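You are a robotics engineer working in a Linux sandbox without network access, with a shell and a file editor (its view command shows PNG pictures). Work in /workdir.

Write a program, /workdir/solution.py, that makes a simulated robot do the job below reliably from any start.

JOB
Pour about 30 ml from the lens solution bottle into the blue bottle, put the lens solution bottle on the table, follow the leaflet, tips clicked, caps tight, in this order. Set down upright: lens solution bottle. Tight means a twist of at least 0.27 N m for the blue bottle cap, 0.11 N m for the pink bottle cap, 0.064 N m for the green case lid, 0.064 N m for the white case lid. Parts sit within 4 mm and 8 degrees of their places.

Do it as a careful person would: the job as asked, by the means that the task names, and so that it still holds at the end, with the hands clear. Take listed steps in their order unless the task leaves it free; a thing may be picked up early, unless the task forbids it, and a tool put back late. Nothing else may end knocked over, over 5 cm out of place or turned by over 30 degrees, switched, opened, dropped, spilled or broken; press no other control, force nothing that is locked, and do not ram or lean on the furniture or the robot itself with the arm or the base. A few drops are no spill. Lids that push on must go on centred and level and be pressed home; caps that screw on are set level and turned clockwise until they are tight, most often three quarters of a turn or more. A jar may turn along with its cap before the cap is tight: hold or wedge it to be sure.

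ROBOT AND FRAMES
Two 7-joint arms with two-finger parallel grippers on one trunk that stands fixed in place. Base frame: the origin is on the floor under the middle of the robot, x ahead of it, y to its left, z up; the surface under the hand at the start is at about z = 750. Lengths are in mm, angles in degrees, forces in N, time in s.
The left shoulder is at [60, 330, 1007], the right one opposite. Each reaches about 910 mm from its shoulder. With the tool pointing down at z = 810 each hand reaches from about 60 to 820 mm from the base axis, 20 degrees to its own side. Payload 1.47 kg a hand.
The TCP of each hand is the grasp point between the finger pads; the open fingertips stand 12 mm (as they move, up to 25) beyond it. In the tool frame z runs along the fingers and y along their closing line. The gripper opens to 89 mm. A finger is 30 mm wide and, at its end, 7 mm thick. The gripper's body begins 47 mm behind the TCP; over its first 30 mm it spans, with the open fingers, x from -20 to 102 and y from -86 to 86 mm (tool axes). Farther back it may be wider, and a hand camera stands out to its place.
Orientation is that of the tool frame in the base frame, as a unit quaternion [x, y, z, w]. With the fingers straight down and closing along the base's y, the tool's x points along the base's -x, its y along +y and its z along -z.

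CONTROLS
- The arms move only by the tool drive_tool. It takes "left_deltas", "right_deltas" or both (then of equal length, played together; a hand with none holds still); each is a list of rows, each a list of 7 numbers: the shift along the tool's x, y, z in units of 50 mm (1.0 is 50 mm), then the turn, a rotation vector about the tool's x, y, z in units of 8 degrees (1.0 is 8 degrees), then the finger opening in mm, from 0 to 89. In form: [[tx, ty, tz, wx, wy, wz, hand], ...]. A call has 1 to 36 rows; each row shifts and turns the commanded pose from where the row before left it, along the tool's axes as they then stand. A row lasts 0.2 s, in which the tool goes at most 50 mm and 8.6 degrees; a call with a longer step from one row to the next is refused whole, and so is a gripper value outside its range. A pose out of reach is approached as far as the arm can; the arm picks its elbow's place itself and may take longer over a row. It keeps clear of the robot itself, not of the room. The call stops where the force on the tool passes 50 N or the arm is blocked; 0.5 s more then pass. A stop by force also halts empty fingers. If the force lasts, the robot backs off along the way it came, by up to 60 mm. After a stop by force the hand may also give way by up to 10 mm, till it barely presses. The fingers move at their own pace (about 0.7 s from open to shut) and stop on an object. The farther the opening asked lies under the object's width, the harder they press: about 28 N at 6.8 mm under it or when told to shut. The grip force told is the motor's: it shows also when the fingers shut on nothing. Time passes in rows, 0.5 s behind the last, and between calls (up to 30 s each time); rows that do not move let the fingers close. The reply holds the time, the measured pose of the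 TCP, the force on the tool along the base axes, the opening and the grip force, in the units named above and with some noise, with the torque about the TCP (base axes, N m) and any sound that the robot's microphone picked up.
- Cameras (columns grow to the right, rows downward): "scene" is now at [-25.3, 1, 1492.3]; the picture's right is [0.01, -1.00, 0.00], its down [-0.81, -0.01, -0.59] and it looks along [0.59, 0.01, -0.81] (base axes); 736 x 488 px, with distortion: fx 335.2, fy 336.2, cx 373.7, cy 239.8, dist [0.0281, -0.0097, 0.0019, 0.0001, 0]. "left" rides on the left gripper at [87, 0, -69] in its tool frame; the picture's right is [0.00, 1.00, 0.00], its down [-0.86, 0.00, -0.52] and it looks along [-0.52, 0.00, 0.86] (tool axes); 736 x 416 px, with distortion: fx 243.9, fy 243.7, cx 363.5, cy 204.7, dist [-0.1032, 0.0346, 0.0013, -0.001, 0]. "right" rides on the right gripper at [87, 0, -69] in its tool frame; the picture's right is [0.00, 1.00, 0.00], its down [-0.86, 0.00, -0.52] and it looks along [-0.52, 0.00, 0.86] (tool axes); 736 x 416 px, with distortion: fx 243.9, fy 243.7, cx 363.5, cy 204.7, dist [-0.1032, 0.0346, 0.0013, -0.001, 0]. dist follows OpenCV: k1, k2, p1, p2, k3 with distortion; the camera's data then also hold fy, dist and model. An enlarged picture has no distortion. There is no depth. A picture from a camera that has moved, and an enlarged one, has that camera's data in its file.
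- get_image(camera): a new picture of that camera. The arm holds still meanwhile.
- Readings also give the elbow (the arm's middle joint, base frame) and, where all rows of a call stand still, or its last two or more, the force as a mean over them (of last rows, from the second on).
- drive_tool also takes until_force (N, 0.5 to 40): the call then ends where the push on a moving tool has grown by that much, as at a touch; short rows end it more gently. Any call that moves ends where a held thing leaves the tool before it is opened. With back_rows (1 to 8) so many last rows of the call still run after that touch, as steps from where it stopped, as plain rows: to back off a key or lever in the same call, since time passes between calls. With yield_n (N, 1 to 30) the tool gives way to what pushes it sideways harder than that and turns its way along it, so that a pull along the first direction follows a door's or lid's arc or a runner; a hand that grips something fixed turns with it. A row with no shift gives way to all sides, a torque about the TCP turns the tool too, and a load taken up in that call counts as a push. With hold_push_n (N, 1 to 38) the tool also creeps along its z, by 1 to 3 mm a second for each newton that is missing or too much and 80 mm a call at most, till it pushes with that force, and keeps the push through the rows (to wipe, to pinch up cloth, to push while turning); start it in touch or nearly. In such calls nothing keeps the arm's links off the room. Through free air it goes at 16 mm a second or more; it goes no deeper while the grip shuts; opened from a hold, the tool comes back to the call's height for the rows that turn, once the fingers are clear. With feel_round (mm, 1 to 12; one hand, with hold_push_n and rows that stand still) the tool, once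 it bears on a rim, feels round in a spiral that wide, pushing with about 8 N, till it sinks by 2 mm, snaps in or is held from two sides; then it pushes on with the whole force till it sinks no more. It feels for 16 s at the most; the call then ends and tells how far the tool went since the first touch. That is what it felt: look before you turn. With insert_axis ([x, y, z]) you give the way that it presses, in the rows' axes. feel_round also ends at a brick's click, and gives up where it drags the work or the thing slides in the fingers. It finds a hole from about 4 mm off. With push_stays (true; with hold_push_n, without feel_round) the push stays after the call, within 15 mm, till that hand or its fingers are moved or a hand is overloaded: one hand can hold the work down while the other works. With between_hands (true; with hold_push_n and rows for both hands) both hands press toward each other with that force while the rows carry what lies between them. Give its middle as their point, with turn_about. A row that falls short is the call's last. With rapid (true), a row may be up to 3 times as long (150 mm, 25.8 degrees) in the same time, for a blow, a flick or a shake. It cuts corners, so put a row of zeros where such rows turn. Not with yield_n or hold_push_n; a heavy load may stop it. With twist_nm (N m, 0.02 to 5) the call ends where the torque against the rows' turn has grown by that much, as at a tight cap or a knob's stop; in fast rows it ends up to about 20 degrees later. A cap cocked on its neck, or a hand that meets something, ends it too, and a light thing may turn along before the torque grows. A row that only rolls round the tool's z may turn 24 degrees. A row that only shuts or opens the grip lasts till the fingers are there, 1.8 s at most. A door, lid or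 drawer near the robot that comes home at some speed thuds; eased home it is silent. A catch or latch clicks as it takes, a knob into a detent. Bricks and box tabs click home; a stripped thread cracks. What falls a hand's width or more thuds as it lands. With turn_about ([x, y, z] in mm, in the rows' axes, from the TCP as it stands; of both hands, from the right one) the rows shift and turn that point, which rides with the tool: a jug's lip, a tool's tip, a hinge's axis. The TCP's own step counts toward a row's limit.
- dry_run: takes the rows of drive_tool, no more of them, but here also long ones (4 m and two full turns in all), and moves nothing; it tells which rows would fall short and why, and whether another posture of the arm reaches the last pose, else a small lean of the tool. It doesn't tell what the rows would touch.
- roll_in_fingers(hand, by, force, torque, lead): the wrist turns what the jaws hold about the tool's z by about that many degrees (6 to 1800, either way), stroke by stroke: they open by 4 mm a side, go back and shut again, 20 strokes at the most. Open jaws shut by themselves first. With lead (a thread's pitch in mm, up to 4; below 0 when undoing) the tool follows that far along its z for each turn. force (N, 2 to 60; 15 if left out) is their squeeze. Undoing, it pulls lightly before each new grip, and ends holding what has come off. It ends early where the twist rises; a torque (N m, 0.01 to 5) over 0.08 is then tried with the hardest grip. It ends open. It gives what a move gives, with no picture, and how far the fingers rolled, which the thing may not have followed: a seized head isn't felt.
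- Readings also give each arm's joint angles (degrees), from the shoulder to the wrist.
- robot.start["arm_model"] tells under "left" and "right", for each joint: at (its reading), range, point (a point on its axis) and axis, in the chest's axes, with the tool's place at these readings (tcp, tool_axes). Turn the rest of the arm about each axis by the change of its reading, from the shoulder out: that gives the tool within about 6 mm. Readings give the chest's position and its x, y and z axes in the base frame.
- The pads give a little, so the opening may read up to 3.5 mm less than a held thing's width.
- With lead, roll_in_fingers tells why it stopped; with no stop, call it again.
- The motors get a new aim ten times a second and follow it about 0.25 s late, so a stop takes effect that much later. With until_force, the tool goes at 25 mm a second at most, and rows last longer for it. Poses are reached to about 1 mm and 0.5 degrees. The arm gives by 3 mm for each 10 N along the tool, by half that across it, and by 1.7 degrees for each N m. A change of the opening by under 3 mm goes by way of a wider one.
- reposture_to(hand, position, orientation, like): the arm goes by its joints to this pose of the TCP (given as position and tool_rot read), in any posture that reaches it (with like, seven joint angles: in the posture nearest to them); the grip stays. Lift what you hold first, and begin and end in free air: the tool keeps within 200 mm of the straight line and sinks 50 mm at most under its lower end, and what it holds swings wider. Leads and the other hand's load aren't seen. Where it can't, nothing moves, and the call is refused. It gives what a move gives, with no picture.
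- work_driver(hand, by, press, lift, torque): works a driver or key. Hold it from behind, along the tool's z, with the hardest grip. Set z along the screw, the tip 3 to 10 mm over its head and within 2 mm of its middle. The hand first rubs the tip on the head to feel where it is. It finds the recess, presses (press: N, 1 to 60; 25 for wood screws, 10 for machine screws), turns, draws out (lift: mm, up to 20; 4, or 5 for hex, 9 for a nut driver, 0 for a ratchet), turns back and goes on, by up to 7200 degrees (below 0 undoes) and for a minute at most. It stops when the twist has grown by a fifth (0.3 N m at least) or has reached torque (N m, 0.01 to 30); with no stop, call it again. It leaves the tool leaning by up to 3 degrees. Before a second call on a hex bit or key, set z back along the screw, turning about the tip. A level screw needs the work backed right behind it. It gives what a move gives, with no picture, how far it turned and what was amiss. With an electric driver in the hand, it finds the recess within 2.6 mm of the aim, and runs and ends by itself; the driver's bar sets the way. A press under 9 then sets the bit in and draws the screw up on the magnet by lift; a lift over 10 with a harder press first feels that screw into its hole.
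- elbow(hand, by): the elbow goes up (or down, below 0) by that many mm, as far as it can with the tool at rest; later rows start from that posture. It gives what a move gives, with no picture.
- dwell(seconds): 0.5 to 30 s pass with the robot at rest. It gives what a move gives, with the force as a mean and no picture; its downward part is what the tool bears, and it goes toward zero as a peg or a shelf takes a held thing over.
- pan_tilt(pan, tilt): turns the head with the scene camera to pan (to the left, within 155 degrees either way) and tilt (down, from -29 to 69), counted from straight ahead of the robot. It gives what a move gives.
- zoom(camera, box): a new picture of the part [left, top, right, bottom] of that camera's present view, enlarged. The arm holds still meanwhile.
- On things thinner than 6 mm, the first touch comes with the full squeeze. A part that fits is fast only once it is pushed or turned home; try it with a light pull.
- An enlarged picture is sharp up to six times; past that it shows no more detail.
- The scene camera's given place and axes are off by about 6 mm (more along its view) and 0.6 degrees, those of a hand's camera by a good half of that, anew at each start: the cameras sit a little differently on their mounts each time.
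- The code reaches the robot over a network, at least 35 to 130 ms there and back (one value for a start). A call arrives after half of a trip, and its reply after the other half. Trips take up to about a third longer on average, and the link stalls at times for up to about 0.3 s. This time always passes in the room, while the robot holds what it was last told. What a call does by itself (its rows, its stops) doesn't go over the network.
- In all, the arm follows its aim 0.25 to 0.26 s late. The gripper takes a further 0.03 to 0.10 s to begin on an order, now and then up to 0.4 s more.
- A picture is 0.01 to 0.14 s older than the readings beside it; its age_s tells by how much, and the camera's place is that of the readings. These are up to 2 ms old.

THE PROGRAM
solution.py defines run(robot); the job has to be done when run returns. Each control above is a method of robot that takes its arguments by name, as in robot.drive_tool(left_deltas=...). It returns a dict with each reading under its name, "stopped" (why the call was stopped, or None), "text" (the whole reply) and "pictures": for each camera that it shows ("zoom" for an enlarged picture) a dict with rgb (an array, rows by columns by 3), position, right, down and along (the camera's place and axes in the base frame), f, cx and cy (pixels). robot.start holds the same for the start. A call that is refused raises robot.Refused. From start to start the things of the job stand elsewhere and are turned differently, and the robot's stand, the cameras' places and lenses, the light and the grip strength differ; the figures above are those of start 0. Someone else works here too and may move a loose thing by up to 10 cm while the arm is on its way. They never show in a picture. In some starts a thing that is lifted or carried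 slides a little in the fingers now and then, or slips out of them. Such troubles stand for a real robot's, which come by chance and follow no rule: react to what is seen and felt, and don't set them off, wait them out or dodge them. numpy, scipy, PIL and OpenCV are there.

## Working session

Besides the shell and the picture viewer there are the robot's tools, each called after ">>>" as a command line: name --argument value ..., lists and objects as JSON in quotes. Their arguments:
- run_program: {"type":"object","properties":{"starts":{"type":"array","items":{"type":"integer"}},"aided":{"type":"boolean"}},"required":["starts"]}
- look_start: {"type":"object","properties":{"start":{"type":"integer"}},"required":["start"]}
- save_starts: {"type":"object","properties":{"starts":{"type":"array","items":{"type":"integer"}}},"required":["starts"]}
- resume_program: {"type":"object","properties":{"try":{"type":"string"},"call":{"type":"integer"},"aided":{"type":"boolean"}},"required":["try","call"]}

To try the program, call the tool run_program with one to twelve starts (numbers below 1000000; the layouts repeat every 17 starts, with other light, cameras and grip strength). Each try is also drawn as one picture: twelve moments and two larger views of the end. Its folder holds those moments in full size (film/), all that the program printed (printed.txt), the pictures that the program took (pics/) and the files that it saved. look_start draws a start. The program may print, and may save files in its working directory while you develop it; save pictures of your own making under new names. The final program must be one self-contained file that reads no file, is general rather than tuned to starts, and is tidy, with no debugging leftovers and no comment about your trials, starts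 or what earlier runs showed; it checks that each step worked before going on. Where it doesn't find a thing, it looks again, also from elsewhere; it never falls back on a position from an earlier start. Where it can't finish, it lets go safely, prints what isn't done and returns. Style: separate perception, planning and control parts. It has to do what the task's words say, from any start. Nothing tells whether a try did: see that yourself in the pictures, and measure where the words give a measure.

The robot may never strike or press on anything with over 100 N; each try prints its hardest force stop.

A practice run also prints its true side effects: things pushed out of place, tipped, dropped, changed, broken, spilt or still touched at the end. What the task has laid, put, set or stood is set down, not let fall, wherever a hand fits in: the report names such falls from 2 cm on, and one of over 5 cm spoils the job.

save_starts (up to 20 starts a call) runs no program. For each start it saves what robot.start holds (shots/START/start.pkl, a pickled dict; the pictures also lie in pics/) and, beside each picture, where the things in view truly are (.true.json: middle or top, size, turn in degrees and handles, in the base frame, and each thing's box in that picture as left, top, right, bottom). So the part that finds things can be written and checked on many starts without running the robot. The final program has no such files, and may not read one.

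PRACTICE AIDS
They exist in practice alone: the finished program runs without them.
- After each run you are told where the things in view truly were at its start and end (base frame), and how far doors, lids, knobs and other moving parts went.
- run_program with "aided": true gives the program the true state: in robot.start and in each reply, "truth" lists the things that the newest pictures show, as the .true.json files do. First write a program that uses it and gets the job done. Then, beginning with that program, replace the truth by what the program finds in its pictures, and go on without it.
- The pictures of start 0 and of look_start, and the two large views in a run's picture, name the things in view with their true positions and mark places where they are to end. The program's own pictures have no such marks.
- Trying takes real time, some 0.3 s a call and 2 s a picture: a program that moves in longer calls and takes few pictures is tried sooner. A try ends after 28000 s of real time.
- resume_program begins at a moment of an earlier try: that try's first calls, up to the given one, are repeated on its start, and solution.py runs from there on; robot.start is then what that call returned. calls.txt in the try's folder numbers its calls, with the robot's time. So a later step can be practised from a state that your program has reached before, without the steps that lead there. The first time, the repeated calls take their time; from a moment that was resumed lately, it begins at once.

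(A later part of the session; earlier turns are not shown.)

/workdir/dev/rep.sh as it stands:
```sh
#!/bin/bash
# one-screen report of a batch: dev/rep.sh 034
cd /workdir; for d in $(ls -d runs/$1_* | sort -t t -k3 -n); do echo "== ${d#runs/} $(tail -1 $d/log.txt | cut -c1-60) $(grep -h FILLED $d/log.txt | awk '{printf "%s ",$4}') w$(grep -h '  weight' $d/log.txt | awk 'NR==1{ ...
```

>>> run_program --starts '[34,37,40,42,43,44,45,46,47,48,49,50]' --aided true

```text
start 34: the program ran to its end; ended at 1623 s after 1193 calls; force stops 0; side effects: none; picture: runs/047_start34/film.png
truly, at the start (base frame, mm): lens solution bottle middle [443.0, 334.0, 828.0], turned -104.0 degrees; blue bottle middle [518.0, 91.0, 796.0], turned 172.0 degrees; table top [665.0, -20.0, 750.0], turned -90.0 degrees; travel caddy middle [528.0, -57.0, 772.0], turned 166.0 degrees; pink bottle middle [376.0, -293.0, 796.0], turned -144.0 degrees; twin case middle [556.0, -181.0, 767.0], turned -163.0 degrees; blue dropper tip middle [268.0, 41.0, 770.0], turned -136.0 degrees; blue bottle cap middle [377.0, 160.0, 775.0], turned -54.0 degrees; pink dropper tip middle [509.0, -278.0, 770.0], turned -179.0 degrees; pink bottle cap middle [450.0, -203.0, 775.0], turned 153.0 degrees; green case lid middle [278.0, -46.0, 764.0], turned 96.0 degrees; white case lid middle [418.0, -409.0, 764.0], turned 57.0 degrees; cream work board middle [416.0, -144.0, 754.0], turned -90.0 degrees
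truly, at the end (base frame, mm): lens solution bottle middle [639.0, 307.0, 828.0], turned -157.0 degrees; blue bottle middle [559.0, -85.0, 800.0], turned 121.0 degrees; table top [665.0, -20.0, 750.0], turned -90.0 degrees; travel caddy middle [527.0, -54.0, 772.0], turned 165.0 degrees; pink bottle middle [485.0, -66.0, 800.0], turned -64.0 degrees; twin case middle [534.0, -28.0, 788.0], turned 163.0 degrees; blue bottle cap middle [559.0, -85.0, 842.0], turned -173.0 degrees; pink dropper tip middle [485.0, -66.0, 843.0], turned -179.0 degrees; pink bottle cap middle [485.0, -66.0, 842.0], turned 62.0 degrees; green case lid middle [553.0, -33.0, 794.0], turned 143.0 degrees; white case lid middle [516.0, -23.0, 794.0], turned 156.0 degrees
truly, parts that move: lens solution bottle flip lid turns from 0 (shut) to 150 (open) degrees: -0 at the start, -0 to -0 on the way, -0 at the end
The job is done. t=1623 c=1193

start 37: the program ran to its end; ended at 1687 s after 1129 calls; force stops 0; side effects: none; picture: runs/047_start37/film.png
truly, at the start (base frame, mm): lens solution bottle middle [408.0, 343.0, 828.0], turned 0.0 degrees; blue bottle middle [417.0, -125.0, 796.0], turned 6.0 degrees; table top [665.0, 30.0, 750.0], turned -90.0 degrees; travel caddy middle [549.0, -150.0, 772.0], turned 91.0 degrees; pink bottle middle [300.0, -69.0, 796.0], turned -24.0 degrees; twin case middle [524.0, 197.0, 767.0], turned -84.0 degrees; blue dropper tip middle [423.0, 246.0, 770.0], turned 93.0 degrees; blue bottle cap middle [461.0, 191.0, 775.0], turned -9.0 degrees; pink dropper tip middle [443.0, 0.0, 770.0], turned 146.0 degrees; pink bottle cap middle [373.0, -250.0, 775.0], turned -6.0 degrees; green case lid middle [577.0, -29.0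, 764.0], turned -121.0 degrees; white case lid middle [499.0, 71.0, 764.0], turned -110.0 degrees
truly, at the end (base frame, mm): lens solution bottle middle [685.0, 336.0, 828.0], turned -70.0 degrees; blue bottle middle [529.0, -188.0, 800.0], turned 46.0 degrees; table top [665.0, 30.0, 750.0], turned -90.0 degrees; travel caddy middle [550.0, -151.0, 772.0], turned 91.0 degrees; pink bottle middle [528.0, -113.0, 800.0], turned -87.0 degrees; twin case middle [577.0, -150.0, 788.0], turned 89.0 degrees; blue bottle cap middle [529.0, -188.0, 842.0], turned -90.0 degrees; pink dropper tip middle [528.0, -113.0, 843.0], turned 123.0 degrees; pink bottle cap middle [528.0, -113.0, 842.0], turned -108.0 degrees; green case lid middle [577.0, -169.0, 794.0], turned 17.0 degrees; white case lid middle [578.0, -131.0, 794.0], turned -91.0 degrees
truly, parts that move: lens solution bottle flip lid turns from 0 (shut) to 150 (open) degrees: -0 at the start, -0 to -0 on the way, -0 at the end
The job is done. t=1686 c=1129

start 40: the program ran to its end; ended at 1650 s after 1131 calls; force stops 0; side effects: none; picture: runs/047_start40/film.png
truly, at the start (base frame, mm): lens solution bottle middle [385.0, 372.0, 828.0], turned -132.0 degrees; blue bottle middle [511.0, 87.0, 796.0], turned 46.0 degrees; table top [665.0, 80.0, 750.0], turned -90.0 degrees; travel caddy middle [317.0, -65.0, 772.0], turned -118.0 degrees; pink bottle middle [496.0, -308.0, 796.0], turned -132.0 degrees; twin case middle [479.0, 17.0, 767.0], turned 34.0 degrees; blue dropper tip middle [285.0, 215.0, 770.0], turned 165.0 degrees; blue bottle cap middle [515.0, 146.0, 775.0], turned 18.0 degrees; pink dropper tip middle [505.0, -194.0, 770.0], turned 8.0 degrees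; pink bottle cap middle [332.0, -276.0, 775.0], turned 1.0 degrees; green case lid middle [332.0, 249.0, 764.0], turned -67.0 degrees; white case lid middle [424.0, -104.0, 764.0], turned -80.0 degrees; cream work board middle [415.0, -55.0, 754.0], turned -89.0 degrees; leaflet middle [715.0, -70.0, 883.0], turned -94.0 degrees
truly, at the end (base frame, mm): lens solution bottle middle [638.0, 352.0, 828.0], turned 178.0 degrees; blue bottle middle [354.0, -46.0, 800.0], turned 41.0 degrees; travel caddy middle [316.0, -67.0, 772.0], turned -121.0 degrees; pink bottle middle [315.0, -111.0, 800.0], turned -68.0 degrees; twin case middle [292.0, -54.0, 788.0], turned -122.0 degrees; blue bottle cap middle [354.0, -46.0, 842.0], turned -68.0 degrees; pink dropper tip middle [315.0, -111.0, 843.0], turned 5.0 degrees; pink bottle cap middle [315.0, -111.0, 842.0], turned -13.0 degrees; green case lid middle [302.0, -38.0, 794.0], turned -92.0 degrees; white case lid middle [282.0, -70.0, 794.0], turned -91.0 degrees
truly, parts that move: lens solution bottle flip lid turns from 0 (shut) to 150 (open) degrees: -0 at the start, -0 to -0 on the way, -0 at the end
The job is done. t=1649 c=1131

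start 42: the program ran to its end; ended at 1814 s after 1240 calls; force stops 0; side effects: none; picture: runs/047_start42/film.png
truly, at the start (base frame, mm): lens solution bottle middle [384.0, 340.0, 828.0], turned -104.0 degrees; blue bottle middle [279.0, 136.0, 796.0], turned -88.0 degrees; table top [665.0, 30.0, 750.0], turned -90.0 degrees; travel caddy middle [337.0, -72.0, 772.0], turned 15.0 degrees; pink bottle middle [286.0, 61.0, 796.0], turned 71.0 degrees; twin case middle [529.0, 210.0, 767.0], turned 132.0 degrees; blue dropper tip middle [556.0, 91.0, 770.0], turned 151.0 degrees; blue bottle cap middle [283.0, 233.0, 775.0], turned -34.0 degrees; pink dropper tip middle [477.0, -236.0, 770.0], turned 120.0 degrees; pink bottle cap middle [267.0, -216.0, 775.0], turned -114.0 degrees; green case lid middle [499.0, 78.0, 764.0], turned 173.0 degrees; white case lid middle [339.0, -362.0, 764.0], turned 11.0 degrees; cream work board middle [429.0, -62.0, 754.0], turned -92.0 degrees; lens solution bottle flip lid middle [584.0, 355.0, 771.0], turned to -0.0 degrees (shut 0.0, open 150.0)
truly, at the end (base frame, mm): lens solution bottle middle [670.0, 338.0, 828.0], turned -175.0 degrees; blue bottle middle [298.0, -62.0, 800.0], turned -113.0 degrees; table top [665.0, 30.0, 750.0], turned -90.0 degrees; travel caddy middle [340.0, -76.0, 772.0], turned 12.0 degrees; pink bottle middle [372.0, -47.0, 800.0], turned 89.0 degrees; twin case middle [347.0, -102.0, 788.0], turned 11.0 degrees; blue dropper tip middle [298.0, -62.0, 843.0], turned 144.0 degrees; blue bottle cap middle [298.0, -62.0, 842.0], turned -118.0 degrees; pink dropper tip middle [372.0, -47.0, 843.0], turned 119.0 degrees; pink bottle cap middle [372.0, -47.0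, 842.0], turned 154.0 degrees; green case lid middle [328.0, -106.0, 794.0], turned -111.0 degrees; white case lid middle [365.0, -99.0, 794.0], turned -49.0 degrees
truly, parts that move: lens solution bottle flip lid turns from 0 (shut) to 150 (open) degrees: -0 at the start, -0 to -0 on the way, -0 at the end
The job is done. t=1813 c=1240

start 43: the program ran to its end; ended at 1641 s after 1142 calls; force stops 0; side effects: none; picture: runs/047_start43/film.png
truly, at the start (base frame, mm): lens solution bottle middle [443.0, 310.0, 828.0], turned -44.0 degrees; blue bottle middle [421.0, 6.0, 796.0], turned 11.0 degrees; table top [665.0, -20.0, 750.0], turned -90.0 degrees; travel caddy middle [366.0, -95.0, 772.0], turned -92.0 degrees; pink bottle middle [342.0, 108.0, 796.0], turned -32.0 degrees; twin case middle [532.0, -89.0, 767.0], turned 127.0 degrees; blue dropper tip middle [512.0, -16.0, 770.0], turned 36.0 degrees; blue bottle cap middle [269.0, -13.0, 775.0], turned 126.0 degrees; pink dropper tip middle [294.0, -271.0, 770.0], turned -38.0 degrees; pink bottle cap middle [528.0, -247.0, 775.0], turned 132.0 degrees; green case lid middle [345.0, 204.0, 764.0], turned -91.0 degrees; white case lid middle [466.0, -160.0, 764.0], turned 17.0 degrees; cream work board middle [421.0, -97.0, 754.0], turned -92.0 degrees; lens solution bottle flip lid middle [606.0, 366.0, 771.0], turned to -0.0 degrees (shut 0.0, open 150.0); lens solution bottle cap middle [606.0, 366.0, 759.0], turned -68.0 degrees
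truly, at the end (base frame, mm): lens solution bottle middle [671.0, 304.0, 828.0], turned -104.0 degrees; blue bottle middle [391.0, -57.0, 800.0], turned 44.0 degrees; table top [665.0, -20.0, 750.0], turned -90.0 degrees; travel caddy middle [367.0, -94.0, 772.0], turned -94.0 degrees; pink bottle middle [386.0, -133.0, 800.0], turned -84.0 degrees; twin case middle [340.0, -92.0, 788.0], turned -95.0 degrees; blue bottle cap middle [391.0, -57.0, 842.0], turned 37.0 degrees; pink bottle cap middle [386.0, -133.0, 842.0], turned 39.0 degrees; green case lid middle [342.0, -73.0, 794.0], turned -4.0 degrees; white case lid middle [338.0, -111.0, 794.0], turned 36.0 degrees
truly, parts that move: lens solution bottle flip lid turns from 0 (shut) to 150 (open) degrees: -0 at the start, -0 to -0 on the way, -0 at the end
The job is done. t=1641 c=1142

start 44: the program ran to its end; ended at 1931 s after 1305 calls; force stops 0; side effects: none; picture: runs/047_start44/film.png
truly, at the start (base frame, mm): lens solution bottle middle [498.0, 467.0, 828.0], turned 84.0 degrees; blue bottle middle [330.0, -29.0, 796.0], turned 151.0 degrees; table top [715.0, 130.0, 750.0], turned -90.0 degrees; travel caddy middle [419.0, -11.0, 772.0], turned -90.0 degrees; pink bottle middle [318.0, 73.0, 796.0], turned -7.0 degrees; twin case middle [538.0, 181.0, 767.0], turned -45.0 degrees; blue dropper tip middle [274.0, 206.0, 758.0], turned 130.0 degrees; blue bottle cap middle [530.0, 75.0, 775.0], turned 47.0 degrees; pink dropper tip middle [346.0, -279.0, 770.0], turned 144.0 degrees; pink bottle cap middle [622.0, 42.0, 775.0], turned 137.0 degrees; green case lid middle [577.0, -117.0, 764.0], turned 176.0 degrees; white case lid middle [480.0, -249.0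, 764.0], turned 74.0 degrees; lens solution bottle flip lid middle [705.0, 459.0, 771.0], turned to -0.0 degrees (shut 0.0, open 150.0); cream work board middle [474.0, -11.0, 754.0], turned -90.0 degrees; lens solution bottle cap middle [705.0, 459.0, 759.0], turned -95.0 degrees
truly, at the end (base frame, mm): lens solution bottle middle [705.0, 399.0, 828.0], turned 51.0 degrees; blue bottle middle [445.0, 26.0, 800.0], turned -169.0 degrees; table top [715.0, 130.0, 750.0], turned -90.0 degrees; travel caddy middle [421.0, -12.0, 772.0], turned -92.0 degrees; pink bottle middle [441.0, -51.0, 800.0], turned -51.0 degrees; twin case middle [394.0, -11.0, 788.0], turned -93.0 degrees; blue dropper tip middle [445.0, 26.0, 843.0], turned -39.0 degrees; blue bottle cap middle [445.0, 26.0, 842.0], turned -37.0 degrees; pink dropper tip middle [441.0, -51.0, 843.0], turned 157.0 degrees; pink bottle cap middle [441.0, -51.0, 842.0], turned 44.0 degrees; green case lid middle [395.0, 8.0, 794.0], turned -28.0 degrees; white case lid middle [393.0, -30.0, 794.0], turned 94.0 degrees
truly, parts that move: lens solution bottle flip lid turns from 0 (shut) to 150 (open) degrees: -0 at the start, -0 to -0 on the way, -0 at the end
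The job is done. t=1930 c=1305

start 45: the program ran to its end; ended at 1612 s after 1103 calls; force stops 0; side effects: none; picture: runs/047_start45/film.png
truly, at the start (base frame, mm): lens solution bottle middle [523.0, 463.0, 828.0], turned 23.0 degrees; blue bottle middle [607.0, 362.0, 796.0], turned 87.0 degrees; table top [765.0, 130.0, 750.0], turned -90.0 degrees; travel caddy middle [444.0, 57.0, 772.0], turned 161.0 degrees; pink bottle middle [657.0, 91.0, 796.0], turned -77.0 degrees; twin case middle [625.0, 189.0, 767.0], turned 127.0 degrees; blue dropper tip middle [398.0, 157.0, 770.0], turned 11.0 degrees; blue bottle cap middle [533.0, 330.0, 775.0], turned 179.0 degrees; pink dropper tip middle [606.0, -204.0, 770.0], turned -176.0 degrees; pink bottle cap middle [373.0, -184.0, 775.0], turned -155.0 degrees; green case lid middle [605.0, -124.0, 764.0], turned 100.0 degrees; white case lid middle [563.0, 75.0, 764.0], turned -121.0 degrees
truly, at the end (base frame, mm): lens solution bottle middle [766.0, 464.0, 828.0], turned 53.0 degrees; blue bottle middle [473.0, 25.0, 800.0], turned 68.0 degrees; travel caddy middle [444.0, 59.0, 772.0], turned 161.0 degrees; pink bottle middle [402.0, 49.0, 800.0], turned -87.0 degrees; twin case middle [453.0, 84.0, 788.0], turned 160.0 degrees; blue dropper tip middle [473.0, 25.0, 843.0], turned 11.0 degrees; pink dropper tip middle [402.0, 49.0, 843.0], turned -177.0 degrees; pink bottle cap middle [402.0, 49.0, 842.0], turned 113.0 degrees; green case lid middle [471.0, 77.0, 794.0], turned 148.0 degrees; white case lid middle [435.0, 90.0, 794.0], turned -32.0 degrees
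truly, parts that move: lens solution bottle flip lid turns from 0 (shut) to 150 (open) degrees: -0 at the start, -0 to -0 on the way, -0 at the end
The job is done. t=1612 c=1103

start 46: the program ran to its end; ended at 1823 s after 1357 calls; force stops 0; side effects: none; picture: runs/047_start46/film.png
truly, at the start (base frame, mm): lens solution bottle middle [534.0, 370.0, 828.0], turned 122.0 degrees; blue bottle middle [593.0, 122.0, 796.0], turned -20.0 degrees; table top [765.0, 30.0, 750.0], turned -90.0 degrees; travel caddy middle [426.0, -85.0, 772.0], turned -130.0 degrees; pink bottle middle [537.0, -342.0, 796.0], turned 14.0 degrees; twin case middle [615.0, -66.0, 767.0], turned -21.0 degrees; blue dropper tip middle [648.0, 33.0, 770.0], turned -58.0 degrees; blue bottle cap middle [557.0, 191.0, 775.0], turned -73.0 degrees; pink dropper tip middle [633.0, -299.0, 770.0], turned 110.0 degrees; pink bottle cap middle [611.0, -155.0, 775.0], turned 147.0 degrees; green case lid middle [401.0, 117.0, 764.0], turned -20.0 degrees; white case lid middle [464.0, -310.0, 764.0], turned 43.0 degrees; cream work board middle [534.0, -85.0, 754.0], turned -89.0 degrees
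truly, at the end (base frame, mm): lens solution bottle middle [766.0, 319.0, 828.0], turned 62.0 degrees; blue bottle middle [468.0, -71.0, 800.0], turned 19.0 degrees; table top [765.0, 30.0, 750.0], turned -90.0 degrees; travel caddy middle [426.0, -84.0, 772.0], turned -133.0 degrees; pink bottle middle [417.0, -128.0, 800.0], turned 145.0 degrees; twin case middle [406.0, -66.0, 788.0], turned -134.0 degrees; blue dropper tip middle [468.0, -71.0, 843.0], turned -58.0 degrees; blue bottle cap middle [468.0, -71.0, 842.0], turned -155.0 degrees; pink dropper tip middle [417.0, -128.0, 843.0], turned 49.0 degrees; pink bottle cap middle [417.0, -128.0, 842.0], turned 28.0 degrees; green case lid middle [420.0, -52.0, 794.0], turned 96.0 degrees; white case lid middle [393.0, -80.0, 794.0], turned -157.0 degrees
truly, parts that move: lens solution bottle flip lid turns from 0 (shut) to 150 (open) degrees: -0 at the start, -0 to -0 on the way, -0 at the end
The job is done. t=1823 c=1357

start 47: the program ran to its end; ended at 1651 s after 1182 calls; force stops 0; side effects: none; picture: runs/047_start47/film.png
truly, at the start (base frame, mm): lens solution bottle middle [409.0, 348.0, 828.0], turned -49.0 degrees; blue bottle middle [576.0, -11.0, 796.0], turned -14.0 degrees; table top [665.0, 30.0, 750.0], turned -90.0 degrees; travel caddy middle [360.0, -129.0, 772.0], turned -177.0 degrees; pink bottle middle [438.0, 4.0, 796.0], turned 12.0 degrees; twin case middle [523.0, -207.0, 767.0], turned -169.0 degrees; blue dropper tip middle [291.0, 199.0, 770.0], turned -151.0 degrees; blue bottle cap middle [420.0, 218.0, 775.0], turned 163.0 degrees; pink dropper tip middle [383.0, -288.0, 770.0], turned 25.0 degrees; pink bottle cap middle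 [461.0, -349.0, 775.0], turned 9.0 degrees; green case lid middle [324.0, -2.0, 764.0], turned 42.0 degrees; white case lid middle [523.0, 48.0, 764.0], turned 86.0 degrees; cream work board middle [426.0, -97.0, 754.0], turned -90.0 degrees
truly, at the end (base frame, mm): lens solution bottle middle [655.0, 304.0, 828.0], turned -140.0 degrees; blue bottle middle [399.0, -152.0, 800.0], turned -68.0 degrees; table top [665.0, 30.0, 750.0], turned -90.0 degrees; travel caddy middle [360.0, -131.0, 772.0], turned -179.0 degrees; pink bottle middle [323.0, -154.0, 800.0], turned 20.0 degrees; twin case middle [360.0, -104.0, 788.0], turned 180.0 degrees; blue dropper tip middle [399.0, -152.0, 843.0], turned -159.0 degrees; blue bottle cap middle [399.0, -152.0, 842.0], turned 64.0 degrees; pink dropper tip middle [323.0, -154.0, 843.0], turned 23.0 degrees; pink bottle cap middle [323.0, -154.0, 842.0], turned -83.0 degrees; green case lid middle [379.0, -104.0, 794.0], turned 109.0 degrees; white case lid middle [341.0, -104.0, 794.0], turned -166.0 degrees
truly, parts that move: lens solution bottle flip lid turns from 0 (shut) to 150 (open) degrees: -0 at the start, -0 to -0 on the way, -0 at the end
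The job is done. t=1651 c=1182

start 48: the program ran to its end; ended at 1781 s after 1353 calls; force stops 0; side effects: none; picture: runs/047_start48/film.png
truly, at the start (base frame, mm): lens solution bottle middle [398.0, 319.0, 828.0], turned 125.0 degrees; blue bottle middle [263.0, 9.0, 796.0], turned -84.0 degrees; table top [665.0, -20.0, 750.0], turned -90.0 degrees; travel caddy middle [353.0, -125.0, 772.0], turned -91.0 degrees; pink bottle middle [253.0, -177.0, 796.0], turned 16.0 degrees; twin case middle [519.0, -135.0, 767.0], turned -173.0 degrees; blue dropper tip middle [504.0, 59.0, 770.0], turned -109.0 degrees; blue bottle cap middle [536.0, 6.0, 775.0], turned 44.0 degrees; pink dropper tip middle [318.0, -241.0, 770.0], turned -58.0 degrees; pink bottle cap middle [295.0, -317.0, 775.0], turned 96.0 degrees; green case lid middle [505.0, -306.0, 764.0], turned 18.0 degrees; white case lid middle [446.0, -122.0, 764.0], turned -31.0 degrees; cream work board middle [408.0, -126.0, 754.0], turned -91.0 degrees
truly, at the end (base frame, mm): lens solution bottle middle [638.0, 272.0, 828.0], turned 66.0 degrees; blue bottle middle [374.0, -88.0, 800.0], turned -45.0 degrees; table top [665.0, -20.0, 750.0], turned -90.0 degrees; travel caddy middle [352.0, -126.0, 772.0], turned -91.0 degrees; pink bottle middle [374.0, -164.0, 800.0], turned -24.0 degrees; twin case middle [325.0, -126.0, 788.0], turned -92.0 degrees; blue dropper tip middle [374.0, -88.0, 843.0], turned -109.0 degrees; blue bottle cap middle [374.0, -88.0, 842.0], turned -44.0 degrees; pink dropper tip middle [374.0, -164.0, 843.0], turned -58.0 degrees; pink bottle cap middle [374.0, -164.0, 842.0], turned 7.0 degrees; green case lid middle [326.0, -107.0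, 794.0], turned -4.0 degrees; white case lid middle [325.0, -145.0, 794.0], turned -11.0 degrees
truly, parts that move: lens solution bottle flip lid turns from 0 (shut) to 150 (open) degrees: -0 at the start, -0 to -0 on the way, -0 at the end
The job is done. t=1780 c=1353

start 49: the program ran to its end; ended at 1611 s after 1096 calls; force stops 0; side effects: none; picture: runs/047_start49/film.png
truly, at the start (base frame, mm): lens solution bottle middle [442.0, 316.0, 828.0], turned 160.0 degrees; blue bottle middle [332.0, -196.0, 796.0], turned -91.0 degrees; table top [715.0, -20.0, 750.0], turned -90.0 degrees; travel caddy middle [380.0, -67.0, 772.0], turned -16.0 degrees; pink bottle middle [571.0, -245.0, 796.0], turned -146.0 degrees; twin case middle [595.0, 25.0, 767.0], turned -105.0 degrees; blue dropper tip middle [335.0, 44.0, 770.0], turned -15.0 degrees; blue bottle cap middle [585.0, -143.0, 775.0], turned -162.0 degrees; pink dropper tip middle [524.0, -85.0, 770.0], turned -176.0 degrees; pink bottle cap middle [318.0, -288.0, 775.0], turned 54.0 degrees; green case lid middle [319.0, 136.0, 764.0], turned -21.0 degrees; white case lid middle [425.0, -230.0, 764.0], turned -39.0 degrees; cream work board middle [477.0, -93.0, 754.0], turned -92.0 degrees
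truly, at the end (base frame, mm): lens solution bottle middle [717.0, 307.0, 828.0], turned 113.0 degrees; blue bottle middle [349.0, -36.0, 800.0], turned -109.0 degrees; table top [715.0, -20.0, 750.0], turned -90.0 degrees; travel caddy middle [380.0, -68.0, 772.0], turned -17.0 degrees; pink bottle middle [423.0, -59.0, 800.0], turned -148.0 degrees; twin case middle [373.0, -94.0, 788.0], turned -18.0 degrees; blue dropper tip middle [349.0, -36.0, 843.0], turned -16.0 degrees; blue bottle cap middle [349.0, -36.0, 842.0], turned 113.0 degrees; pink dropper tip middle [423.0, -59.0, 843.0], turned -177.0 degrees; pink bottle cap middle [423.0, -59.0, 842.0], turned 4.0 degrees; green case lid middle [355.0, -88.0, 794.0], turned 4.0 degrees; white case lid middle [391.0, -100.0, 794.0], turned 50.0 degrees
truly, parts that move: lens solution bottle flip lid turns from 0 (shut) to 150 (open) degrees: -0 at the start, -0 to -0 on the way, -0 at the end
The job is done. t=1611 c=1096

start 50: the program ran to its end; ended at 1783 s after 1368 calls; force stops 0; side effects: none; picture: runs/047_start50/film.png
truly, at the start (base frame, mm): lens solution bottle middle [449.0, 402.0, 828.0], turned -180.0 degrees; blue bottle middle [318.0, 138.0, 796.0], turned -150.0 degrees; table top [665.0, 80.0, 750.0], turned -90.0 degrees; travel caddy middle [283.0, -45.0, 772.0], turned -88.0 degrees; pink bottle middle [459.0, 85.0, 796.0], turned 36.0 degrees; twin case middle [548.0, -172.0, 767.0], turned -2.0 degrees; blue dropper tip middle [496.0, 216.0, 770.0], turned -146.0 degrees; blue bottle cap middle [529.0, -61.0, 775.0], turned -11.0 degrees; pink dropper tip middle [354.0, -332.0, 770.0], turned 100.0 degrees; pink bottle cap middle [536.0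, 53.0, 775.0], turned 132.0 degrees; green case lid middle [444.0, 167.0, 764.0], turned 70.0 degrees; white case lid middle [377.0, 128.0, 764.0], turned 27.0 degrees
truly, at the end (base frame, mm): lens solution bottle middle [669.0, 368.0, 828.0], turned 118.0 degrees; blue bottle middle [307.0, -11.0, 800.0], turned -100.0 degrees; table top [665.0, 80.0, 750.0], turned -90.0 degrees; travel caddy middle [283.0, -48.0, 772.0], turned -92.0 degrees; pink bottle middle [305.0, -86.0, 800.0], turned -46.0 degrees; twin case middle [257.0, -47.0, 788.0], turned -92.0 degrees; blue dropper tip middle [307.0, -11.0, 843.0], turned -139.0 degrees; blue bottle cap middle [307.0, -11.0, 842.0], turned -94.0 degrees; pink dropper tip middle [305.0, -86.0, 843.0], turned 136.0 degrees; pink bottle cap middle [305.0, -86.0, 842.0], turned 39.0 degrees; green case lid middle [257.0, -28.0, 794.0], turned -134.0 degrees; white case lid middle [256.0, -66.0, 794.0], turned 46.0 degrees
truly, parts that move: lens solution bottle flip lid turns from 0 (shut) to 150 (open) degrees: -0 at the start, -0 to -0 on the way, -0 at the end
The job is done. t=1782 c=1368
```

```bash
cd /workdir; bash dev/rep.sh 047 150 7 | head -150
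```

```text
== 047_start34 1623 c1193 PRINT The job is done. 30.4  w31
1360 c1002 MOVED twin case [534. -31. 788.] -> [534. -28. 788.] tilt 0
== 047_start37 1686 c1129 PRINT The job is done. 35.3  w33
 683 c404 MOVED pink bottle cap [ 373. -250. 775.] -> [ 392. -190. 775.] tilt 0
 683 c404 seat the pink cap at attempt 1: the pink cap is not where it was
1144 c735 MOVED pink dropper tip [ 526. -115. 843.] -> [ 526. -112. 843.] tilt 1
== 047_start40 1650 c1131 PRINT The job is done. 28.6  w27
1084 c724 MOVED pink bottle cap [ 318. -109. 847.] -> [ 318. -110. 842.] tilt 0
== 047_start42 1814 c1240 PRINT The job is done. 30.9  w30
 218 c134 pour 30 ml into the blue bottle at attempt 1: there is no room for the left hand
1526 c1036 MOVED blue bottle [295. -59. 800.] -> [298. -62. 800.] tilt 0
== 047_start43 1641 c1142 PRINT The job is done. 29.5  w31
== 047_start44 1931 c1305 PRINT The job is done. 30.4  w31
 210 c134 pour 30 ml into the blue bottle at attempt 1: there is no room for the left hand
 664 c384 refit m0.98 at [273.57 205.92 758.3 ] err [-0.43 -0.08 0.3 ] lean 124/124
 664 c384 seat the blue tip at attempt 1: the blue tip does not rest as it seemed to
 822 c501 refit m0.98 at [351.83 217.07 770.6 ] err [-0.17 0.07 -0.4 ] lean 57/57
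== 047_start45 1612 c1103 PRINT The job is done. 26.9  w24
== 047_start46 1823 c1357 PRINT The job is done. 27.8  w26
 578 c357 seat the pink bottle at attempt 1: the pink bottle does not go in
== 047_start47 1651 c1182 PRINT The job is done. 30.9  w30
 539 c333 ! stopped in row 7 (right hand): the held thing left the tool
 540 c334 seat the blue tip at attempt 1: the blue tip slipped out of the fingers
== 047_start48 1781 c1353 PRINT The job is done. 30.0  w32
 633 c423 MOVED blue bottle cap [536. 6. 775.] -> [524. 81. 775.] tilt 0
 633 c423 seat the blue cap at attempt 1: the blue cap is not where it was
== 047_start49 1611 c1096 PRINT The job is done. 28.2  w24
 505 c308 seat the blue bottle at attempt 1: the blue bottle does not go in
1355 c912 MOVED pink bottle [422. -57. 800.] -> [422. -60. 800.] tilt 0
== 047_start50 1783 c1368 PRINT The job is done. 30.4  w27
 549 c351 MOVED blue dropper tip [496. 216. 770.] -> [453. 243. 770.] tilt 0
 549 c351 seat the blue tip at attempt 1: the blue tip is not where it was
1696 c1311 MOVED blue bottle [305. -9. 800.] -> [307. -11. 800.] tilt 0
```

```bash
cd /workdir; wc -l src/*.py; cat dev/build.sh; cat dev/rep.sh; ls; ls runs 2>/dev/null | tail -20
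```

```text
   147 src/a_geometry.py
   189 src/a_parts.py
   296 src/b_fit.py
    27 src/b_level.py
   324 src/b_survey.py
   225 src/c_reach.py
   290 src/c_steps.py
   228 src/d_arm.py
   250 src/e_handling.py
   101 src/f_pouring.py
   156 src/g_assembly.py
    78 src/h_job.py
  2311 total
#!/bin/bash
# final: dev/build.sh ; with logging: dev/build.sh dbg
cd /workdir; if [ "$1" = dbg ]; then cat src/*.py dev/dbg.py > solution.py; else cat src/*.py > solution.py; fi; python3 -m pyflakes solution.py 2>/dev/null | head; python3 -c "import ast;ast.parse(open('solution.py').read())"
#!/bin/bash
# one-screen report of a batch: dev/rep.sh 034
cd /workdir; for d in $(ls -d runs/$1_* | sort -t t -k3 -n); do echo "== ${d#runs/} $(tail -1 $d/log.txt | cut -c1-60) $(grep -h FILLED $d/log.txt | awk '{printf "%s ",$4}') w$(grep -h '  weight' $d/log.txt | awk 'NR==1{a=$4}{b=$4}END{printf "%.0f",(a-b)/.00981}')"; grep -h "PRINT Could\|MOVED\| ! \|refit" $d/log.txt | grep -v "heard: snap$" | awk '!/MOVED/||!/tilt [01]$/||!s[$1]++' | sed 's/PRINT Could not//;s/drive_tool//;s/  */ /g;s/; the commanded pose.*//' | cut -c1-${2:-125} | head -${3:-8}; done
dev
pics
runs
shots
show_truth.py
solution.py
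src
start0
045_start34
045_start35
045_start36
045_start38
045_start39
045_start41
045_start44
046_start34
047_start34
047_start37
047_start40
047_start42
047_start43
047_start44
047_start45
047_start46
047_start47
047_start48
047_start49
047_start50
```

```bash
cd /workdir; cat src/a_geometry.py src/a_parts.py
```

```text
"""Fill the blue travel bottle and put the travel lens set together.

Lengths are in mm and angles in degrees, in the robot's base frame.
The file has four parts: geometry, perception, planning and control.
"""
import copy
import functools
import itertools
import math
from dataclasses import dataclass, field, replace
from typing import Callable

import cv2
import numpy as np
from scipy import ndimage
from scipy.spatial import distance
from scipy.spatial.transform import Rotation

# =============================================================================
# Geometry: frames, the hand and the parts
# =============================================================================

UP = np.array([0.0, 0.0, 1.0])
TOOL_DOWN = np.diag([1.0, -1.0, -1.0])
SHOULDER = {"left": np.array([60.0, 330.0, 1007.0]), "right": np.array([60.0, -330.0, 1007.0])}
SIDE = {"left": 1.0, "right": -1.0}
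CAMERA_PLACE = np.array([87.0, 0.0, -69.0])
CAMERA_SIGHT = np.array([-0.517, 0.0, 0.856])
CAMERA_TILT = 31.0
OPEN = 89.0


def vec(*values):
    return np.array(values, float)


def unit(v):
    return v / np.maximum(np.linalg.norm(v, axis=-1, keepdims=True), 1e-9)


def rot_z(angle):
    c, s = math.cos(math.radians(angle)), math.sin(math.radians(angle))
    return np.array([[c, -s, 0.0], [s, c, 0.0], [0.0, 0.0, 1.0]])


def rot_y(angle):
    c, s = math.cos(math.radians(angle)), math.sin(math.radians(angle))
    return np.array([[c, 0.0, s], [0.0, 1.0, 0.0], [-s, 0.0, c]])


def rot_about(rotation_vector):
    return Rotation.from_rotvec(rotation_vector, degrees=True).as_matrix()


def turn_between(first, second):
    """Rotation vector, in the axes of the first frame, that takes it to the second."""
    return Rotation.from_matrix(first.T @ second).as_rotvec(degrees=True)


def bearing(angle):
    return rot_z(angle)[:, 0]


def azimuth(v):
    return math.degrees(math.atan2(v[1], v[0]))


def wrap(angle, about=0.0):
    return (angle - about + 180.0) % 360.0 - 180.0 + about


def at_height(point, z):
    return vec(point[0], point[1], z)


def flat_distance(a, b):
    return math.hypot(a[0] - b[0], a[1] - b[1])


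@dataclass(frozen=True)
class Pose:
    """A pose of the TCP with the fingers' closing line level.

    heading: azimuth of the side of the hand that carries the camera.
    tilt: how far the fingers swing from straight down toward that side.
    """
    p: np.ndarray
    heading: float
    tilt: float = 0.0

    @property
    def R(self):
        return rot_z(self.heading) @ rot_y(-self.tilt) @ TOOL_DOWN

    def shifted(self, shift):
        return replace(self, p=self.p + shift)

    def raised(self, rise):
        return self.shifted(rise * UP)

    def at_height(self, z):
        return replace(self, p=at_height(self.p, z))

    def backed(self, length):
        return self.shifted(-length * self.R[:, 2])

    def turned(self, angle):
        return replace(self, heading=self.heading + angle)

    def toward(self, other, share):
        return Pose(self.p + share * (other.p - self.p),
                    self.heading + share * (other.heading - self.heading),
                    self.tilt + share * (other.tilt - self.tilt))


def pose_with(tool_point, place, heading, tilt=0.0):
    """The pose that puts a point given in the tool frame at a place."""
    return Pose(place - Pose(place, heading, tilt).R @ tool_point, heading, tilt)


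def pose_looking_at(place, length, heading, tilt=CAMERA_TILT):
    """The pose that has a place in the middle of the hand's picture; by default seen from straight above."""
    return pose_with(CAMERA_PLACE + length * CAMERA_SIGHT, place, heading, tilt)


def finger_reach(width):
    """How far the fingertips stand beyond the TCP at this opening."""
    return math.sqrt(55.0 ** 2 - (width / 2 - 9.0) ** 2) - 29.9


@functools.lru_cache(maxsize=None)
def hand_spheres(width):
    """Centres in the tool frame and radii of spheres that fill the hand and wrist."""
    tip, half = finger_reach(width), width / 2
    joint = vec(0, half + 13, tip - 45)
    knee = joint + vec(0, 32 - 0.107 * width, -18 - 0.19 * width)
    one_side = [(x, half + 3.75, tip - back, 3.75) for x in (-11.25, -4, 4, 11.25) for back in (3.75, 11, 19, 27, 36)]
    one_side += [(x, half + 9, tip - back, 5) for x in (-3, 3) for back in (14, 22, 30, 38)]
    one_side += [(*(joint + share * (knee - joint)), 9) for share in (0, 0.33, 0.67, 1)]
    one_side += [(*(knee + share * (vec(0, 42, -85) - knee)), 9) for share in (0.33, 0.67)]
    one_side += [(x, y, -55, 8) for x in (-14, 14) for y in (8, 25, 41)]
    one_side += [(x, 36, z, 14) for x in (-10, 10) for z in (-70, -90)]
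    one_side += [(0, 12, -70, 23), (0, 20, -100, 29), (0, 14, -130, 35)]
    middle = [(0, 0, -165, 42), (0, 0, -200, 48), (0, 0, -245, 55),
              (-45, 0, -92, 16), (-45, 0, -110, 16), (91, 0, -84, 19), (70, 0, -100, 8), (50, 0, -115, 8)]
    spheres = np.array(one_side + [(x, -y, z, r) for x, y, z, r in one_side] + middle, float)
    return spheres[:, :3], spheres[:, 3]


def circle(radius, z, x=0.0, y=0.0, count=48):
    angles = np.linspace(0, 2 * np.pi, count, endpoint=False)
    return np.column_stack([x + radius * np.cos(angles), y + radius * np.sin(angles), np.full(count, z)])


def rounded_box(length, width, corner, z, y=0.0):
    outline = circle(corner, z) @ rot_z(3.75).T
    return outline + np.sign(outline) * (length / 2 - corner, width / 2 - corner, 0) + (0, y, 0)


def turned(*profile, x=0.0):
    """A convex solid of revolution, given as (radius, height) pairs."""
    return np.vstack([circle(radius, z, x) for radius, z in profile])


@dataclass(frozen=True, eq=False)
class Shape:
    """A part in its own frame: origin in the middle of its foot, z along its axis.

    solids: the corners of convex pieces that make up its silhouette.
    marks: closed lines on top, each with the paint inside it (None: the part's own).
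    columns: upright cylinders (x, y, radius, top) that cover it.
    rests: other ways in which it can lie, each as (tilt, height of its middle).
    """
    solids: tuple
    height: float
    radius: float
    columns: tuple
    marks: tuple = ()
    rests: tuple = ()
    round: bool = True

    def surface(self):
        """Points spread over the sides."""
        rings = [solid.reshape(-1, 48, 3)[:, ::3] for solid in self.solids]
        return np.vstack([np.linspace(low, high, 2 + int((high[0, 2] - low[0, 2]) / 14)).reshape(-1, 3)
                          for stack in rings for low, high in zip(stack, stack[1:])])


WELLS = {"blue": vec(-38, 22, 4), "pink": vec(38, 22, 4)}
SLOT = vec(0, -27, 21)
CUPS = {"green": vec(-19, 0, 0), "white": vec(19, 0, 0)}
BOARD_THICKNESS = 8.0
LEAFLET_LEAN = 25.0
LEAFLET_HEIGHT = 265.0

BOARD = Shape((rounded_box(330, 640, 12, 0),), 0.0, 360.0, (), round=False)
LEAFLET_FOOT = Shape((), 0.0, 210.0, (), round=False)
CADDY = Shape(
    solids=(np.vstack([rounded_box(136, 100, 14, z) for z in (0, 28)]),), height=28.0, radius=68.0,
    columns=tuple((x, y, 27, 28) for x in (-44, -15, 15, 44) for y in (-26, 0, 26)), round=False)
CUP_RIMS = {colour: Shape((), 18.0, 12.5, (), marks=((circle(12.5, 18), colour), (circle(9.65, 18), f"{colour} cup")))
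            for colour in CUPS}
CASE = Shape(
    solids=(np.vstack([rounded_box(68, 28, 8, z) for z in (0, 6)]),
            *(turned((12.5, 6), (12.5, 18), x=cup[0]) for cup in CUPS.values())),
    height=18.0, radius=34.0, round=False,
    columns=((-19, 0, 12.5, 18), (19, 0, 12.5, 18), (-20, 0, 16.5, 6), (0, 0, 15, 6), (20, 0, 16.5, 6)),
    marks=tuple((loop + CUPS[colour], paint) for colour, cup in CUP_RIMS.items() for loop, paint in cup.marks))
BOTTLE = Shape(
    solids=(turned((16, 0), (18, 2.6), (18, 52), (15.8, 58), (12, 62)), turned((12, 62), (12, 76))),
    height=76.0, radius=18.0, columns=((0, 0, 18, 60), (0, 0, 13.5, 76)), rests=((90, 18),))
TIP = Shape(
    solids=(turned((7.2, 0), (8.3, 1.4), (8.3, 7.4)), turned((12, 7.4), (12, 9.3)),
            turned((5.9, 9.3), (5.9, 17), (3.8, 21), (2, 23.6), (0.8, 24))),
    height=24.0, radius=12.0, columns=((0, 0, 12, 10), (0, 0, 6, 24)), rests=((124, 8.3), (57, 12.6)))
CAP = Shape((turned((16.6, 0), (16.6, 32.3), (15.3, 34)),), 34.0, 16.0, ((0, 0, 16.6, 34),), rests=((90, 16.5), (180, 17)))
LID = Shape((turned((15.5, 0), (15.5, 12), (14.6, 13)),), 13.0, 15.5, ((0, 0, 15.5, 13),),
            marks=((circle(15.4, 12.4), None),), rests=((90, 15.5), (180, 6.5)))
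LENS_BOTTLE = Shape(
    solids=(turned((31, 0), (33.5, 3), (33.5, 113), (30, 122), (22, 129), (11, 132)), turned((11, 132), (11, 157))),
    height=157.0, radius=33.5, columns=((0, 0, 34, 128), (0, 0, 14, 157)))


@dataclass(frozen=True)
class Seat:
    """Where a part's foot belongs on another part, how deep it goes in, and the push that takes it there.

    play: by how much it may be off and still go in. tries: how often it may meet the rim before it is gripped anew.
    """
    base: str
    place: np.ndarray
    depth: float
    push: float
    play: float = 0.6
    tries: int = 14


SEATS = {"case": Seat("caddy", SLOT, 7.0, 6.0)}
for colour, well in WELLS.items():
    SEATS[f"{colour} bottle"] = Seat("caddy", well, 24.0, 7.0, play=1.2, tries=7)
    SEATS[f"{colour} tip"] = Seat(f"{colour} bottle", 69.0 * UP, 7.0, 16.0)
    SEATS[f"{colour} cap"] = Seat(f"{colour} tip", -2.0 * UP, 26.0, 3.0)
for colour, cup in CUPS.items():
    SEATS[f"{colour} lid"] = Seat("case", cup + 11.5 * UP, 6.5, 3.0)


def caddy_with(seated):
    """The caddy's shape, marked with the rims of the hollows that are still empty."""
    rims = {f"{colour} bottle": circle(18.7, 28, *well[:2]) for colour, well in WELLS.items()}
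    rims["case"] = rounded_box(69.2, 29.2, 0.3, 28, SLOT[1])
    return replace(CADDY, marks=tuple((rim, "hollow") for name, rim in rims.items() if name not in seated))


PARTS = {
    "caddy": (caddy_with(()), "dark"), "case": (CASE, "green"), "lens bottle": (LENS_BOTTLE, "clear"),
    "blue cap": (CAP, "blue"), "pink cap": (CAP, "pink"),
    "blue tip": (TIP, "blue"), "pink tip": (TIP, "pink"),
    "green lid": (LID, "green"), "white lid": (LID, "white"),
    "blue bottle": (BOTTLE, "blue"), "pink bottle": (BOTTLE, "pink"),
}


@dataclass(frozen=True, eq=False)
class Thing:
    """A part at a pose.

    match: how much of its outline a picture bore out.
    sunk: the height up to which its seat hides it.
    pattern: the print on its top, where that serves to follow it.
    cargo: the parts seated in it, in its own frame.
    """
    name: str
    shape: Shape
    paint: str
    p: np.ndarray
    R: np.ndarray = field(default_factory=lambda: np.eye(3))
    match: float = 0.0
    sunk: float = 0.0
    pattern: np.ndarray = None
    cargo: tuple = ()

    @staticmethod
    def named(name, p, R=np.eye(3)):
        return Thing(name, *PARTS[name], np.array(p, float), R)

    @property
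    def yaw(self):
        return azimuth(self.R[:, 0])

    @property
    def lean(self):
        return math.degrees(math.acos(np.clip(self.R[2, 2], -1, 1)))

    @property
    def fallen(self):
        return self.lean > 20

    @property
    def upturned(self):
        return self.lean > 170

    @property
    def lowest(self):
        return self.at(self.shape.surface)[:, 2].min()

    @property
    def middle(self):
        return self.at(self.shape.height / 2 * UP)

    @property
    def top(self):
        return self.at(self.shape.height * UP)

    @property
    def columns(self):
        """Upright cylinders (x, y, radius, top) that cover it where it is."""
        if self.lean < 8:
            return [(*self.at(vec(x, y, top / 2))[:2], radius, self.p[2] + top) for x, y, radius, top in self.shape.columns]
        top, radius = self.at(self.shape.surface)[:, 2].max(), self.shape.radius
        return [(*self.at(share * self.shape.height * UP)[:2], radius, top) for share in (0.15, 0.5, 0.85)]

    def at(self, local):
        return self.p + local @ self.R.T

    def moved(self, shift, turn=(0, 0, 0)):
        """Shifted, and turned about its middle by a rotation vector."""
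        spin = rot_about(turn)
        return replace(self, p=self.middle + shift + spin @ (self.p - self.middle), R=spin @ self.R)

    def carried(self, p, R):
        """From a frame's own coordinates into those in which that frame has this pose."""
        return replace(self, p=p + R @ self.p, R=R @ self.R)

    def seen_from(self, p, R):
        return replace(self, p=R.T @ (self.p - p), R=R.T @ self.R)
```

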